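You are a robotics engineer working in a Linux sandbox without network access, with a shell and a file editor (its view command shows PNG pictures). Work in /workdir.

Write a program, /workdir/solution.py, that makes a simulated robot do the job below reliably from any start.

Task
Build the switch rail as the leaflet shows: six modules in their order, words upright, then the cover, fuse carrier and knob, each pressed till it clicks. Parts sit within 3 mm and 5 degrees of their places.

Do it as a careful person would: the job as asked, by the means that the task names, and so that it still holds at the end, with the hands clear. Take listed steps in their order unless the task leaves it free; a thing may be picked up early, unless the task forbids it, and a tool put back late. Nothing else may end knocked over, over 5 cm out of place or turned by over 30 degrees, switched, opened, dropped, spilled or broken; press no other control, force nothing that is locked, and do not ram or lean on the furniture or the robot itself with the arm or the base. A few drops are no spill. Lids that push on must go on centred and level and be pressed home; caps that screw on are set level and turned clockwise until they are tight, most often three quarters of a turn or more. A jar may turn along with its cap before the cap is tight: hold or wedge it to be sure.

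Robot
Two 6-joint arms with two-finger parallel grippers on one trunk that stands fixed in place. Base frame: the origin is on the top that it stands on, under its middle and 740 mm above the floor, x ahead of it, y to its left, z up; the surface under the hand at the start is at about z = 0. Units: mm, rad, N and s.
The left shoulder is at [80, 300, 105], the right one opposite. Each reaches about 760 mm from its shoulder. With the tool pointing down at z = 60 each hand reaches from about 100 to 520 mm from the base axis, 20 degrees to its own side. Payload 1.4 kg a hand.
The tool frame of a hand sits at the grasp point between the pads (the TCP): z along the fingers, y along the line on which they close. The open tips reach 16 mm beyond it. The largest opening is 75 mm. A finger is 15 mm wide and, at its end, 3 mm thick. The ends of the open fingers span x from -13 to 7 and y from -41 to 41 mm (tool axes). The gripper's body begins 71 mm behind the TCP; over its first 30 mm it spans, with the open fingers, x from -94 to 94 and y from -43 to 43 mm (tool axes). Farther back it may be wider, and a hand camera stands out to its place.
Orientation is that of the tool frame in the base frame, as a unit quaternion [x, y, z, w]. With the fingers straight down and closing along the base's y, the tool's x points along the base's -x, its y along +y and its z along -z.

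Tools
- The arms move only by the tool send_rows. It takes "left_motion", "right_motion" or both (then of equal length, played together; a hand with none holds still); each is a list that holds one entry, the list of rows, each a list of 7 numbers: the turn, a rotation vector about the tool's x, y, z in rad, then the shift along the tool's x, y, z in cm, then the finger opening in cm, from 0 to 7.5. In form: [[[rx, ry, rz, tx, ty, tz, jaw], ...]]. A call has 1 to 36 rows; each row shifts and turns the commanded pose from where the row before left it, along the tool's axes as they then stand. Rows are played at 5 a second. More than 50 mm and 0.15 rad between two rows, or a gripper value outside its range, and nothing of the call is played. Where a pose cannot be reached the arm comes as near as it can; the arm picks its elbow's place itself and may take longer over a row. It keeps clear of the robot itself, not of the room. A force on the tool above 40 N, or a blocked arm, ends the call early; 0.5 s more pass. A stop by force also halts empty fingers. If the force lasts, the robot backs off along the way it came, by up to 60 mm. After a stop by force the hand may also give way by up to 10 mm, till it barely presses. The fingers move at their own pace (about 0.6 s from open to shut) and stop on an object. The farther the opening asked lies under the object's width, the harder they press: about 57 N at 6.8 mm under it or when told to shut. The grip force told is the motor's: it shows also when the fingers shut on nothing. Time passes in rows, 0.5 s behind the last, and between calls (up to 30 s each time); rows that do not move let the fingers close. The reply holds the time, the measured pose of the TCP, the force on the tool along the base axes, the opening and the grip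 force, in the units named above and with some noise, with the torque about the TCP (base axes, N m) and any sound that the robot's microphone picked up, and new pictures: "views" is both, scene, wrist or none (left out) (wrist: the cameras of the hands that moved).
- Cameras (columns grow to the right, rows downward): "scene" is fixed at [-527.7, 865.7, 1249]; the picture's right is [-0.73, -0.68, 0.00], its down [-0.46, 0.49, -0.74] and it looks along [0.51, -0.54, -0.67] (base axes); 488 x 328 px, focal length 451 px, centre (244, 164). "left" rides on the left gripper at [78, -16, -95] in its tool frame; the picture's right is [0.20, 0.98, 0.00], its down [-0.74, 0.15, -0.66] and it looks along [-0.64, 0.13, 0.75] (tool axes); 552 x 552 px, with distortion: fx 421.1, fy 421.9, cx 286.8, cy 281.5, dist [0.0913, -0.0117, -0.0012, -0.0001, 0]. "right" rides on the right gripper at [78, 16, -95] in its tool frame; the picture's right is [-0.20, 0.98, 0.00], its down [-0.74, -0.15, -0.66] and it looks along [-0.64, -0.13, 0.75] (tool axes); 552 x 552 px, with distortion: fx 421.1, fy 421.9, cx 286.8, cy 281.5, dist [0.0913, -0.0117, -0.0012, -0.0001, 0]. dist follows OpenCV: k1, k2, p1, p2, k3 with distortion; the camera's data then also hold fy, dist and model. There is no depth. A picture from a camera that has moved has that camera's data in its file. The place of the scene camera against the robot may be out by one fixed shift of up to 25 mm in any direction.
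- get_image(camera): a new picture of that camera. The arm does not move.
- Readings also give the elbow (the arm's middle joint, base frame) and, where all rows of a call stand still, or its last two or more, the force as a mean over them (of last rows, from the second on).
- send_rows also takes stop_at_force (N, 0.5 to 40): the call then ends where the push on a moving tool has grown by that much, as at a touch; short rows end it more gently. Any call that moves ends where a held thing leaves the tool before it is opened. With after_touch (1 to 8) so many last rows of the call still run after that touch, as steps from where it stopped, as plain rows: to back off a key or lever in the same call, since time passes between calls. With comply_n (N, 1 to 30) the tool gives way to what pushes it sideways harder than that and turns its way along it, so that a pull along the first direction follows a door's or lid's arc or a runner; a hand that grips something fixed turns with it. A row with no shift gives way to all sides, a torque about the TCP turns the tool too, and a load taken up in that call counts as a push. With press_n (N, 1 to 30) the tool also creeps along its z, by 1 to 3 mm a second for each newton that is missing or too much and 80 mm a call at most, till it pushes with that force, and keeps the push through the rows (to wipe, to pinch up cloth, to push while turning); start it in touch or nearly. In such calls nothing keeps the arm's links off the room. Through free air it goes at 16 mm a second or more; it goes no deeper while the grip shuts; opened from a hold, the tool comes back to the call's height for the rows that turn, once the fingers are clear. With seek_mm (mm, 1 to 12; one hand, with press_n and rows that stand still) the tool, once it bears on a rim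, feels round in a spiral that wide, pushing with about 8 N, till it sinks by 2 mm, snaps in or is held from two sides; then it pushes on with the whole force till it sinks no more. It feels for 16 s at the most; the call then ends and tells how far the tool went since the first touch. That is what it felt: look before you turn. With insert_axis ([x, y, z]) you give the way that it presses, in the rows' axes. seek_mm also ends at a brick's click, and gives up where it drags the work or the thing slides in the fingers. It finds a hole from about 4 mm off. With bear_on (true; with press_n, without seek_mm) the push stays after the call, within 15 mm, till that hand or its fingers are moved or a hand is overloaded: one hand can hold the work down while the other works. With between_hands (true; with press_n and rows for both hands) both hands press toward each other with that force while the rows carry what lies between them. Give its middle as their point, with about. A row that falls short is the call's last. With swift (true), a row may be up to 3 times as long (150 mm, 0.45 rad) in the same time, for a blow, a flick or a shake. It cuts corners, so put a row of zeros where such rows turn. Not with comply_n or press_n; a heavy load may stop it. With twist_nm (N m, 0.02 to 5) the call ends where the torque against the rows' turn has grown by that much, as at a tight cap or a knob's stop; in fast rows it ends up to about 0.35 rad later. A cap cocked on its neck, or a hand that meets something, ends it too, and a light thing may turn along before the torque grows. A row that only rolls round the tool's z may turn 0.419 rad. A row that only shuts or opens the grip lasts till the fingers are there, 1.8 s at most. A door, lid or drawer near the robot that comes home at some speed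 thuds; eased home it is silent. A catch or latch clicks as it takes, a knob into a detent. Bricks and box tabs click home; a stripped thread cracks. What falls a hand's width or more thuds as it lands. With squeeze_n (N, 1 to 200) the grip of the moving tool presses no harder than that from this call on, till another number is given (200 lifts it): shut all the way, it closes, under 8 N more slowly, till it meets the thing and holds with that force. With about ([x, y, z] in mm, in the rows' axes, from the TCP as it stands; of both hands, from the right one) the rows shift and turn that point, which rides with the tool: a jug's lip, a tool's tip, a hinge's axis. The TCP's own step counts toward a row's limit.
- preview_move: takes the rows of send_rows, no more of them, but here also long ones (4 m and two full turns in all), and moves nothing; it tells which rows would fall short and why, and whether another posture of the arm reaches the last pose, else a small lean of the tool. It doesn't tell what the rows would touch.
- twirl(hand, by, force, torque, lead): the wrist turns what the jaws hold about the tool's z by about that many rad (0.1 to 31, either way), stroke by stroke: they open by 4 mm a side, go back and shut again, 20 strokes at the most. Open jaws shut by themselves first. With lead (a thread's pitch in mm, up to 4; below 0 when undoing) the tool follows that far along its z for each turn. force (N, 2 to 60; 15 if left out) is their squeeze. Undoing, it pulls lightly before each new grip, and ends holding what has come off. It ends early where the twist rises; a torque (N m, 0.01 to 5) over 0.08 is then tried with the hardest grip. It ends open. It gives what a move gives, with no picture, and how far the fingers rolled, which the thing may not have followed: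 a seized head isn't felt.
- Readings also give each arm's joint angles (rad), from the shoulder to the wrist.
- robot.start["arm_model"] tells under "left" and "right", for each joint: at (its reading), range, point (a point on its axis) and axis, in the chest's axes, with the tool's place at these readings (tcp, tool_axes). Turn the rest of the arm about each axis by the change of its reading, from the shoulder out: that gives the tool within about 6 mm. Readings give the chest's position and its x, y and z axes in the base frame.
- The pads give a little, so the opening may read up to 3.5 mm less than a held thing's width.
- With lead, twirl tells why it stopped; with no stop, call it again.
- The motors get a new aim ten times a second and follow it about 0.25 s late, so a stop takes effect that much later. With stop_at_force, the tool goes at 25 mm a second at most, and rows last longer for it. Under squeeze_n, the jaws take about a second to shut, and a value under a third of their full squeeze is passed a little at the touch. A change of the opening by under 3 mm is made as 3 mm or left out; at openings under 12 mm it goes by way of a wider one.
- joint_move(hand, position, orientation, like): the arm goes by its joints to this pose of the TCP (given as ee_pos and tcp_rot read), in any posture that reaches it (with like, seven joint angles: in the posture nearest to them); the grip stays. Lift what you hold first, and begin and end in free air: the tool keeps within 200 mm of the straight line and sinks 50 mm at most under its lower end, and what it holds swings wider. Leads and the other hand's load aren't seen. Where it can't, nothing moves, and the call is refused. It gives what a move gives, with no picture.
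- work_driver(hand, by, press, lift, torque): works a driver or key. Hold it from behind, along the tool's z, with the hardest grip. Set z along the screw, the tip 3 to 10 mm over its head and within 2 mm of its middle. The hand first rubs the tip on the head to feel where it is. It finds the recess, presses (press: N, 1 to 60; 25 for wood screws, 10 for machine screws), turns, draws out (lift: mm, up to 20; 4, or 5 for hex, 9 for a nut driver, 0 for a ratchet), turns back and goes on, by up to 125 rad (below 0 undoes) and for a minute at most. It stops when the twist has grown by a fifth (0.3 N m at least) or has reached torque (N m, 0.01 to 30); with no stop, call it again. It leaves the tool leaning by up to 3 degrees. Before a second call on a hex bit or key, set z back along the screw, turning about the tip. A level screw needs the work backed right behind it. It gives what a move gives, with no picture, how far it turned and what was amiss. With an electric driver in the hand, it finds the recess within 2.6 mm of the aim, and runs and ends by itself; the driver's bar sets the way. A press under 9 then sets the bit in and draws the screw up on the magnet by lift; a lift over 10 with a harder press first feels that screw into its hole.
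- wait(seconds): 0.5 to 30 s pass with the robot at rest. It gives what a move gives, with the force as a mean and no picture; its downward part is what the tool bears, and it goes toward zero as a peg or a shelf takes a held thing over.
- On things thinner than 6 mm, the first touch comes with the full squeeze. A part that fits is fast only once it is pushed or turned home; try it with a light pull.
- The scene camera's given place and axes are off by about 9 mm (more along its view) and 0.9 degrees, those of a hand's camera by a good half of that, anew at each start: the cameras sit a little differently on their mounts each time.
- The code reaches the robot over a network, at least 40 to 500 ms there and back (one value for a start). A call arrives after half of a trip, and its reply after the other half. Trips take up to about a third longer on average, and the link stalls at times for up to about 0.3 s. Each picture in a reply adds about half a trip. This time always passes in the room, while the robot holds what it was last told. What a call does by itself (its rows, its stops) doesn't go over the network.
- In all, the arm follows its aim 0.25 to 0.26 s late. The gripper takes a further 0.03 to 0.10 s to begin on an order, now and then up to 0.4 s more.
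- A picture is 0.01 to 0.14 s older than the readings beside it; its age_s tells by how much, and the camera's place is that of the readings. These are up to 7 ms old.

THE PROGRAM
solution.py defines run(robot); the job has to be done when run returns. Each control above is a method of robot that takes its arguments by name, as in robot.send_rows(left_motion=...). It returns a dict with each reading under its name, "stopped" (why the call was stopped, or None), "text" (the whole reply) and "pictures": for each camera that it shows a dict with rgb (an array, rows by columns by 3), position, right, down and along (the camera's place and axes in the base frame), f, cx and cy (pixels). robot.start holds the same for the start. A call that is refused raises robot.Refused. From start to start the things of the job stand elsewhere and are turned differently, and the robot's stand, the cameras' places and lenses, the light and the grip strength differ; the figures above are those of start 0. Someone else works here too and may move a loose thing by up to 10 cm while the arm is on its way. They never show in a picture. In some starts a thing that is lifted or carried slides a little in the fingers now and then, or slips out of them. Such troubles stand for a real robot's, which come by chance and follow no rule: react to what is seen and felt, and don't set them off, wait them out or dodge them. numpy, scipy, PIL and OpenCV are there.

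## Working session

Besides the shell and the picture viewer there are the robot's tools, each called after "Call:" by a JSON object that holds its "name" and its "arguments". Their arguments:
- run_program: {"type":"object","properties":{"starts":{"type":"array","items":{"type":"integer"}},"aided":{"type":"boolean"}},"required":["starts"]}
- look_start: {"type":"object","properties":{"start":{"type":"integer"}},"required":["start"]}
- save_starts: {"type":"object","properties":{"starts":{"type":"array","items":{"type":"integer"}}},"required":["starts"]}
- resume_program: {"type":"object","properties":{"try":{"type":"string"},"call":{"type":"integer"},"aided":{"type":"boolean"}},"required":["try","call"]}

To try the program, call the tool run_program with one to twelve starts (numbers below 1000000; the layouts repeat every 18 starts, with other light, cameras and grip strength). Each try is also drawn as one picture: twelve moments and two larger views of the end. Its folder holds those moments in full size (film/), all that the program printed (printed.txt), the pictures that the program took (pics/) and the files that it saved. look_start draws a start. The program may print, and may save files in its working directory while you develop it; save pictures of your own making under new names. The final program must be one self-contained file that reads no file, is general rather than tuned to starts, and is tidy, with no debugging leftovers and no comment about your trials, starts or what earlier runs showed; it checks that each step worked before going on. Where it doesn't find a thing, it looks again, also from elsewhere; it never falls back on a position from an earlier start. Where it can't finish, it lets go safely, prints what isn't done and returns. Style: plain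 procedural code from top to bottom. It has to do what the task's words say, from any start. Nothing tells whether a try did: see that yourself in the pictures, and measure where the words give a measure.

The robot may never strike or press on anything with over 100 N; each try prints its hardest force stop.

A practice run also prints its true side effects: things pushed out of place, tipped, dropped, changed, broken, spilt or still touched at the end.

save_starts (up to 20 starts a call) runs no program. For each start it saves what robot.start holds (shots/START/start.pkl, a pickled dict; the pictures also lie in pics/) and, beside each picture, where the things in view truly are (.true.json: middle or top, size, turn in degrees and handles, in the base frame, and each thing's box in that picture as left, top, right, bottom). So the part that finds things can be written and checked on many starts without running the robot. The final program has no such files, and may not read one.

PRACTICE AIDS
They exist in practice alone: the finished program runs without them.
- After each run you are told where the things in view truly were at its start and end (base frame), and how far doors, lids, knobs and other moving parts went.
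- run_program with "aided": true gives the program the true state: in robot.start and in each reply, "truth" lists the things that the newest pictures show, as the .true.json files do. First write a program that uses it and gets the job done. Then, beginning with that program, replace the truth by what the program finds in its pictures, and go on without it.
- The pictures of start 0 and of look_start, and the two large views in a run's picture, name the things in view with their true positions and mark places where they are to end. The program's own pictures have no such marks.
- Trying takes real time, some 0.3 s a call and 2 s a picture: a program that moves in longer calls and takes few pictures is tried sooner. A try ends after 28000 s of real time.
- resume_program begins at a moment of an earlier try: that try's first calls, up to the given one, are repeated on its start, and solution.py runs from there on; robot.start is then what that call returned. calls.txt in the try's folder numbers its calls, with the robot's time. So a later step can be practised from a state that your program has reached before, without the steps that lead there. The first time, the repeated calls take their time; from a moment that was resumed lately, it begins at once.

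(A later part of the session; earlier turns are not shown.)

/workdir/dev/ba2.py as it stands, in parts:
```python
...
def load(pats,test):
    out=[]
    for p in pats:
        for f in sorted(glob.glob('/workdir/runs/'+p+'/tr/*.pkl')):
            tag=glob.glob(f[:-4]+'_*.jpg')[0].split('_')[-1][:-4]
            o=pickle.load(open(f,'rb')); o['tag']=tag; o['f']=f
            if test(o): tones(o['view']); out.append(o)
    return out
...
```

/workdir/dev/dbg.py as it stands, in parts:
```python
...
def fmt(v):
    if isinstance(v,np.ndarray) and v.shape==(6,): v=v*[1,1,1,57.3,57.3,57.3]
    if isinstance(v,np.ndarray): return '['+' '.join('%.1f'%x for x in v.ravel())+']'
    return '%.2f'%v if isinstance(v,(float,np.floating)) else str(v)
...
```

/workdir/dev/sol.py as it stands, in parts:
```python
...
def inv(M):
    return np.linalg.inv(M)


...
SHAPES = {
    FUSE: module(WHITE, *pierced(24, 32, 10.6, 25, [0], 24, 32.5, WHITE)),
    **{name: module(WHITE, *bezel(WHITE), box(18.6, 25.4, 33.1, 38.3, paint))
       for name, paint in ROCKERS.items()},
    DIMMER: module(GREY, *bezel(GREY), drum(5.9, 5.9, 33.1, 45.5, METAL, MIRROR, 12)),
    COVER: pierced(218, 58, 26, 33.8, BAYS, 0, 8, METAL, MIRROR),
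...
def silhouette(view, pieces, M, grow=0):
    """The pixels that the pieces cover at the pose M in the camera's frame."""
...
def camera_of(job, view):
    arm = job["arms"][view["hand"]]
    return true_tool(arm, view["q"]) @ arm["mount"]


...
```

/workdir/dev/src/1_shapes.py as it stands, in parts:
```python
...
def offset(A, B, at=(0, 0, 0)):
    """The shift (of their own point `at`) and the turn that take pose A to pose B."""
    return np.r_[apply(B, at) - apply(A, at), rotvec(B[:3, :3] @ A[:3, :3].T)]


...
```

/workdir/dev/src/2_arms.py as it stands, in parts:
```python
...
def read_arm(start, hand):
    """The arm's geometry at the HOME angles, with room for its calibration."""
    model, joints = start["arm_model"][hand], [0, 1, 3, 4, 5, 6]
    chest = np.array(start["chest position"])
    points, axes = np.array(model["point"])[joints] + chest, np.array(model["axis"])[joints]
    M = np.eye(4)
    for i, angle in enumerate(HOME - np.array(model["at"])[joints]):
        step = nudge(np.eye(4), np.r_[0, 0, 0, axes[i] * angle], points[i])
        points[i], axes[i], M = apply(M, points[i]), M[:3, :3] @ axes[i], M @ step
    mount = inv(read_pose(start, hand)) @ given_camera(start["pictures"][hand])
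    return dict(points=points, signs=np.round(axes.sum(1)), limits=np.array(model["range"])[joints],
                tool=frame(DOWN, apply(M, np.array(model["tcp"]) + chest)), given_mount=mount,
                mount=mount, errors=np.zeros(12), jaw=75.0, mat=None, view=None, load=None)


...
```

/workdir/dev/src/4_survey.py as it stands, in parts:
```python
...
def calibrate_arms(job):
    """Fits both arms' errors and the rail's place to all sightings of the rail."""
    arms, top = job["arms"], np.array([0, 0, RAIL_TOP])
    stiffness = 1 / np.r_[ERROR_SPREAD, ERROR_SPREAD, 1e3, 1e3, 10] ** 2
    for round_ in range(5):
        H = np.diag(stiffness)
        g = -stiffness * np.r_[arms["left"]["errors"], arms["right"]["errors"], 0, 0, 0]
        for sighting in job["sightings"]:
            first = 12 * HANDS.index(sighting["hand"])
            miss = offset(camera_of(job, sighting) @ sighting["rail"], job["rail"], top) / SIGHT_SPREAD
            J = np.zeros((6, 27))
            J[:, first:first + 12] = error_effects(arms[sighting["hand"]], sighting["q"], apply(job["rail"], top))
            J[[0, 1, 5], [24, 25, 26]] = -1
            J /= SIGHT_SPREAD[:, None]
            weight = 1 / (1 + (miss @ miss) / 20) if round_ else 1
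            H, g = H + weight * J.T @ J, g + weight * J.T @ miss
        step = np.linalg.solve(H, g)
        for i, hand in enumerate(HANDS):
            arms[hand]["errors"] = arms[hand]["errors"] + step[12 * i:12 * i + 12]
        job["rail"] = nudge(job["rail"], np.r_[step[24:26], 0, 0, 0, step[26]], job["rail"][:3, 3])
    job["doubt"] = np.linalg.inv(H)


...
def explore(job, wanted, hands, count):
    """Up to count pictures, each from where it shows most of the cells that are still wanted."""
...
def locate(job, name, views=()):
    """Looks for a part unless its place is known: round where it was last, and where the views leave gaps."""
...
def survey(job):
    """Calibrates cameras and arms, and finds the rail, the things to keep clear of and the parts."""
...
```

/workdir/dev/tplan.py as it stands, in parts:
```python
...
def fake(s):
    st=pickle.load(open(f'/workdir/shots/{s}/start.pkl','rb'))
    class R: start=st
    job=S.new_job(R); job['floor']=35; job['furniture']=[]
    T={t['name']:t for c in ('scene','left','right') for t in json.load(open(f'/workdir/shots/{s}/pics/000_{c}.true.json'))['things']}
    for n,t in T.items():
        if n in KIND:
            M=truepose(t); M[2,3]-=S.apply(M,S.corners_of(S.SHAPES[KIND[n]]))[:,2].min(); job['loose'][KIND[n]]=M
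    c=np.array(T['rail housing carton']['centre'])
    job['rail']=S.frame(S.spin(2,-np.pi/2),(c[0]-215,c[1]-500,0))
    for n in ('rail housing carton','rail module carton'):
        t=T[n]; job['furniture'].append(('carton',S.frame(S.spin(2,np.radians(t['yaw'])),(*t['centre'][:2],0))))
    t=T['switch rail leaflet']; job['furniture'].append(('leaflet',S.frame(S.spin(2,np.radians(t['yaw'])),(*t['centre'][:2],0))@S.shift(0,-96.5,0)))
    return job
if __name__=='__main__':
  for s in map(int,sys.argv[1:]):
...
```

Call:
{"name": "run_program", "arguments": {"starts": [0,4]}}

```text
start 0: the program ran to its end; ended at 242 s after 91 calls; force stops 0; side effects: none; picture: runs/024_start0/film.png
truly, at the start (base frame, mm): white fuse module middle [456.0, -266.0, 17.0], turned 50.0 degrees; red oven module middle [450.0, -163.0, 14.0], turned 17.0 degrees; blue fridge module middle [260.0, 226.0, 14.0], turned 5.0 degrees; green washer module middle [211.0, -106.0, 14.0], turned -11.0 degrees; yellow hood module middle [244.0, 155.0, 14.0], turned -127.0 degrees; grey dimmer module middle [376.0, 211.0, 14.0], turned 47.0 degrees; switch rail cover middle [379.0, 11.0, 4.0], turned -92.0 degrees; black fuse carrier middle [465.0, -365.0, 10.0], turned 142.0 degrees; dimmer knob middle [204.0, -45.0, 9.0], turned 8.0 degrees; rail housing carton middle [515.0, 360.0, 30.0], turned -92.0 degrees; switch rail leaflet middle [613.0, -86.0, 133.0], turned -88.0 degrees; rail module carton middle [515.0, -640.0, 30.0], turned -88.0 degrees
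truly, at the end (base frame, mm): white fuse module middle [456.0, -266.0, 17.0], turned 50.0 degrees; red oven module middle [450.0, -163.0, 14.0], turned 17.0 degrees; blue fridge module middle [260.0, 226.0, 14.0], turned 5.0 degrees; green washer module middle [211.0, -106.0, 14.0], turned -11.0 degrees; yellow hood module middle [244.0, 155.0, 14.0], turned -127.0 degrees; grey dimmer module middle [376.0, 211.0, 14.0], turned 47.0 degrees; switch rail cover middle [379.0, 11.0, 4.0], turned -92.0 degrees; black fuse carrier middle [465.0, -365.0, 10.0], turned 142.0 degrees; dimmer knob middle [204.0, -45.0, 9.0], turned 8.0 degrees; switch rail leaflet middle [613.0, -86.0, 133.0], turned -88.0 degrees; rail module carton middle [515.0, -640.0, 30.0], turned -88.0 degrees
    rail fit 0.14 [ 345. -722.]
    rail fit 0.16 [ 300. -143.]
    leaflet fit 0.35 [510. -92.] -86.0
    carton fit 0.39 [495. 358.] -94.0
    carton fit 0.14 [ 492. -605.] -78.0
    cover fit 0.54 [378.  13.]
  1 t242 l grey d spot sure=0.78 shown=1.00 at=[382.0 234.0 10.1] label=grey dimmer module
  2 t242 l yellow spot sure=0.91 shown=1.00 at=[225.9 146.1 10.6] label=yellow hood module
  3 t242 l blue f spot sure=0.90 shown=0.99 at=[271.8 234.5 10.2] label=blue fridge module
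  4 t242 l green  spot sure=0.87 shown=1.00 at=[229.6 -97.7 10.2] label=green washer module
  5 t242 l knob spot sure=0.73 shown=1.00 at=[204.1 -34.7 -0.4] label=knob
  6 t242 l fuse c spot sure=0.56 shown=1.00 at=[330.0 512.1 19.1] label=fuse carrier
  7 t242 r green  spot sure=0.89 shown=1.00 at=[228.8 -112.1 10.9] label=white fuse module
    SWAP white fuse module green washer module {'yell': -381, 'red ': -381, 'blue': -381, 'grey': -301, 'whit': -305, 'gree': -149}
  8 t242 r red ov spot sure=0.87 shown=1.00 at=[465.9 -158.3 10.5] label=red oven module
checkpoint survey t 241.6 cpu 71 wall 235

start 4: the program ran to its end; ended at 149 s after 63 calls; force stops 0; side effects: none; picture: runs/024_start4/film.png
truly, at the start (base frame, mm): white fuse module middle [170.0, -84.0, 17.0], turned -179.0 degrees; red oven module middle [265.0, -336.0, 14.0], turned -35.0 degrees; blue fridge module middle [345.0, -228.0, 14.0], turned 83.0 degrees; green washer module middle [338.0, -346.0, 14.0], turned -4.0 degrees; yellow hood module middle [242.0, 218.0, 14.0], turned -112.0 degrees; grey dimmer module middle [351.0, 107.0, 14.0], turned -96.0 degrees; switch rail cover middle [428.0, -300.0, 4.0], turned -90.0 degrees; black fuse carrier middle [147.0, -219.0, 10.0], turned -138.0 degrees; dimmer knob middle [51.0, 144.0, 9.0], turned -6.0 degrees; rail housing carton middle [465.0, 410.0, 30.0], turned -92.0 degrees; switch rail leaflet middle [574.0, -90.0, 133.0], turned -90.0 degrees; rail module carton middle [465.0, -590.0, 30.0], turned -88.0 degrees
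truly, at the end (base frame, mm): white fuse module middle [170.0, -84.0, 17.0], turned -179.0 degrees; red oven module middle [265.0, -336.0, 14.0], turned -35.0 degrees; blue fridge module middle [345.0, -228.0, 14.0], turned 83.0 degrees; green washer module middle [338.0, -346.0, 14.0], turned -4.0 degrees; switch rail cover middle [428.0, -300.0, 4.0], turned -90.0 degrees; black fuse carrier middle [147.0, -219.0, 10.0], turned -138.0 degrees; dimmer knob middle [51.0, 144.0, 9.0], turned -6.0 degrees; rail module carton middle [465.0, -590.0, 30.0], turned -88.0 degrees; switch rail leaflet middle [574.0, -90.0, 133.0], turned -90.0 degrees
    rail fit 0.23 [252. -80.]
    leaflet fit 0.33 [465. -95.] -92.0
    carton fit 0.33 [453. 382.] -100.0
    carton fit 0.38 [ 426. -578.] -90.0
    cover fit 0.38 [ 408. -320.]
  1 t149 l yellow spot sure=0.93 shown=0.63 at=[229.3 194.7 10.9] label=yellow hood module
  2 t149 l knob spot sure=0.53 shown=0.75 at=[333.0 103.2 -0.0] label=knob
  3 t149 l knob spot sure=0.72 shown=1.00 at=[41.8 144.6 -0.0] label=knob
  4 t149 l white  spot sure=0.53 shown=0.91 at=[332.5 -218.3 11.0] label=white fuse module
  5 t149 l white  spot sure=0.92 shown=1.00 at=[160.4 -93.3 0.6] label=white fuse module
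  6 t149 l yellow spot sure=0.84 shown=1.00 at=[229.3 196.9 10.7] label=yellow hood module
  7 t149 r blue f spot sure=0.85 shown=1.00 at=[332.5 -220.9 10.9] label=blue fridge module
  8 t149 r green  spot sure=0.77 shown=1.00 at=[338.7 -359.0 10.3] label=green washer module
  9 t149 r fuse c spot sure=0.71 shown=1.00 at=[124.9 -233.7 8.2] label=fuse carrier
 10 t149 r green  spot sure=0.87 shown=0.25 at=[262.7 -357.1 10.8] label=red oven module
 11 t149 r red ov spot sure=0.80 shown=1.00 at=[258.3 -356.1 10.3] label=red oven module
 12 t149 r fuse c spot sure=0.55 shown=0.85 at=[344.3 86.9 4.8] label=fuse carrier
 13 t149 r grey d spot sure=0.59 shown=1.00 at=[343.9 72.4 10.6] label=grey dimmer module
checkpoint survey t 148.8 cpu 60 wall 162
```

```bash
cd /workdir/dev
cat > sv.py <<'EOF'
from dbg import *
from tplan import fake
import sys
def loadv(run):
    job,views=pickle.load(open('/workdir/runs/%s/views.pkl'%run,'rb'))
    for v in views:
        roots = 16 * np.sqrt(cv2.GaussianBlur(v['rgb'].astype(np.float32), (0, 0), 0.6) + 4)
        t = roots @ np.float32([[1 / 3, -0.75, 0.8], [1 / 3, 1.5, 0], [1 / 3, -0.75, -0.8]])
        t[..., 1:] = cv2.GaussianBlur(t[..., 1:], (0, 0), 0.6); v['tones']=t
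    return job,views
def resid(job):
    top=np.array([0,0,42.])
    for s in job['sightings']: print(s['hand'][0],s['q'],fmt(S.offset(S.camera_of(job,s)@s['rail'],job['rail'],top)))
    for h,a in job['arms'].items(): print(h,np.degrees(a['errors'][:6]),a['errors'][6:9],np.degrees(a['errors'][9:]),'mount',fmt(S.offset(a['given_mount'],a['mount'])))
    print('rail',job['rail'][:3,3],np.degrees(np.arctan2(job['rail'][1,0],job['rail'][0,0])))
if __name__=='__main__':
    run=sys.argv[1]; job,views=loadv(run); T=fake(int(run.split('start')[1])%18); resid(job); print('true rail',T['rail'][:2,3])
    ims=[]
    for i,v in enumerate(views):
        im=v['rgb'].copy(); cam=S.camera_of(job,v)
        for n,M in [('rail',T['rail']),*T['loose'].items(),*T['furniture']]:
            m=S.silhouette(v,S.SHAPES[n],S.inv(cam)@M).astype(np.uint8); cv2.drawContours(im,cv2.findContours(m,cv2.RETR_LIST,cv2.CHAIN_APPROX_NONE)[0],-1,(255,0,255),2)
        im=cv2.resize(im[::-1,::-1,::-1],None,fx=.5,fy=.5,interpolation=cv2.INTER_AREA); cv2.putText(im,'%d%s'%(i,v['hand'][0]),(4,14),0,.5,(0,255,255),1); ims.append(im)
    if len(sys.argv)>2: ims=ims[int(sys.argv[2]):int(sys.argv[3])]
    while len(ims)%6: ims.append(ims[0]*0)
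    cv2.imwrite('v/a.png',np.vstack([np.hstack(ims[i:i+6]) for i in range(0,len(ims),6)]))
EOF
python3 sv.py 024_start4; python3 sv.py 024_start0 0 12
```

```text
l [ 0.69 -0.12  1.77  1.19  1.55 -0.09] [-0.7 0.0 1.0 -0.1 -0.2 -0.1]
l [ 0.96 -0.45  1.99  1.4   1.2   1.03] [0.9 0.8 -0.8 0.2 -0.2 0.2]
r [-0.23 -0.39  2.06  1.44  1.03  1.61] [1.6 0.1 0.3 -0.5 -0.3 -0.0]
r [ 0.21 -0.05  1.86  1.13  0.96  1.41] [-0.1 0.4 0.3 -0.5 0.2 0.2]
r [ 1.14 -0.12  1.74  1.42  1.73 -1.75] [0.5 1.1 0.1 -0.1 -0.3 -0.1]
r [ 1.53 -0.52  1.99  1.4   2.05 -1.91] [-1.7 -1.0 -0.7 0.2 -0.1 -0.0]
r [ 1.03 -0.09  1.84  1.21  1.84  1.27] [-0.7 -0.2 0.3 -0.3 -0.1 0.1]
r [ 1.87 -0.44  2.34  1.2   2.32 -1.11] [0.5 -0.6 -0.3 -0.0 -0.3 -0.1]
l [ 1.32  0.51  1.19  1.38  1.8  -1.88] [0.1 0.5 -1.0 0.1 -0.2 -0.1]
l [1.26 0.61 0.99 1.43 1.9  1.18] [-0.5 -0.1 -1.0 0.2 0.1 -0.0]
l [0.66 0.41 1.67 0.92 0.82 1.32] [0.5 -0.5 1.4 -0.1 -0.2 -0.0]
l [ 0.97  0.07  1.3   1.41  1.52 -1.95] [-0.1 -0.5 0.3 0.0 -0.4 -0.0]
left [ 0.57  0.99 -0.49  0.38 -1.91  3.49] [ 0.44 -0.72 -0.03] [-0.08 -0.09  0.06] mount [-2.1 3.5 -1.6 -0.5 -0.2 0.3]
right [-1.75 -0.    1.76  2.91  2.3  -2.07] [ 0.31  0.79 -0.4 ] [-0.17  0.05 -0.1 ] mount [9.9 1.4 -0.8 0.0 -0.3 -0.2]
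rail [ 240.89 -100.3     0.  ] -91.64322114071119
true rail [250. -90.]
l [ 0.98 -0.48  2.02  1.4   1.2   1.07] [0.0 0.8 0.4 0.1 -0.4 0.1]
r [ 0.2  -0.33  1.91  1.43  1.25  0.49] [-0.0 0.4 0.6 -0.2 -0.1 0.1]
r [0.22 0.24 1.49 1.26 1.02 1.83] [-0.5 0.3 0.1 -0.0 -0.0 -0.2]
r [ 0.17 -0.46  1.98  1.42  1.29  0.72] [0.5 -0.8 1.0 -0.2 -0.2 -0.1]
r [0.6  0.04 1.62 1.13 1.46 0.87] [-1.0 0.1 -0.3 -0.4 -0.1 0.1]
r [ 1.01  0.09  1.81  1.44  1.91 -1.97] [0.5 1.4 -1.3 -0.1 -0.3 -0.2]
r [ 1.59 -0.54  2.23  1.44  2.36 -1.88] [-0.3 -0.8 -0.1 -0.2 -0.2 0.0]
r [-0.44 -0.21  2.06  1.45  0.78  1.77] [0.8 0.6 0.1 0.1 -0.2 0.3]
r [ 1.34 -0.48  2.54  0.88  2.26 -1.79] [0.2 -0.7 -0.4 -0.1 -0.3 0.0]
l [ 1.41  0.68  0.9   1.43  2.12 -1.74] [-0.4 -0.4 -0.9 0.1 -0.2 -0.0]
l [ 0.89  0.5   0.88  1.46  1.32 -1.92] [-0.7 -0.9 1.9 0.3 -0.5 0.2]
l [1.07 0.37 1.4  0.86 1.66 1.  ] [-0.8 -0.4 0.3 0.2 0.2 -0.2]
l [ 1.49  0.66  1.24  1.11  2.3  -1.66] [3.1 0.8 -1.6 0.1 -0.4 0.1]
left [-0.8   1.38  0.    1.5  -0.4  -1.43] [-0.2   0.78  0.39] [-0.02  0.27 -0.08] mount [8.3 -4.4 -3.8 0.1 0.2 0.2]
right [-0.02 -0.27  0.45 -0.25  0.29 -4.2 ] [0.75 0.15 0.03] [-0.13  0.27 -0.04] mount [11.7 -4.4 -5.1 0.3 0.2 0.3]
rail [ 299.61 -141.78    0.  ] -89.74715767033965
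true rail [ 300. -140.]
```

```bash
cd /workdir; wc -l dev/src/*.py; cat dev/build.sh; cat solution.py
```

```text
  241 dev/src/1_shapes.py
  303 dev/src/2_arms.py
  246 dev/src/3_vision.py
  432 dev/src/4_survey.py
  148 dev/src/5_plan.py
  180 dev/src/6_handling.py
  112 dev/src/7_fitting.py
   66 dev/src/9_run.py
 1728 total
#!/bin/bash
cd /workdir/dev; cat src/[0-9]*.py > sol.py
import sys,os; sys.path.insert(0,'/workdir/dev'); os.environ['KEEPV']='1'
from dbg import *
def run(robot):
    job=S.new_job(robot)
    try: S.survey(job)
    except S.Setback as e: print('FAIL',e)
    checkpoint(job,'survey')
```

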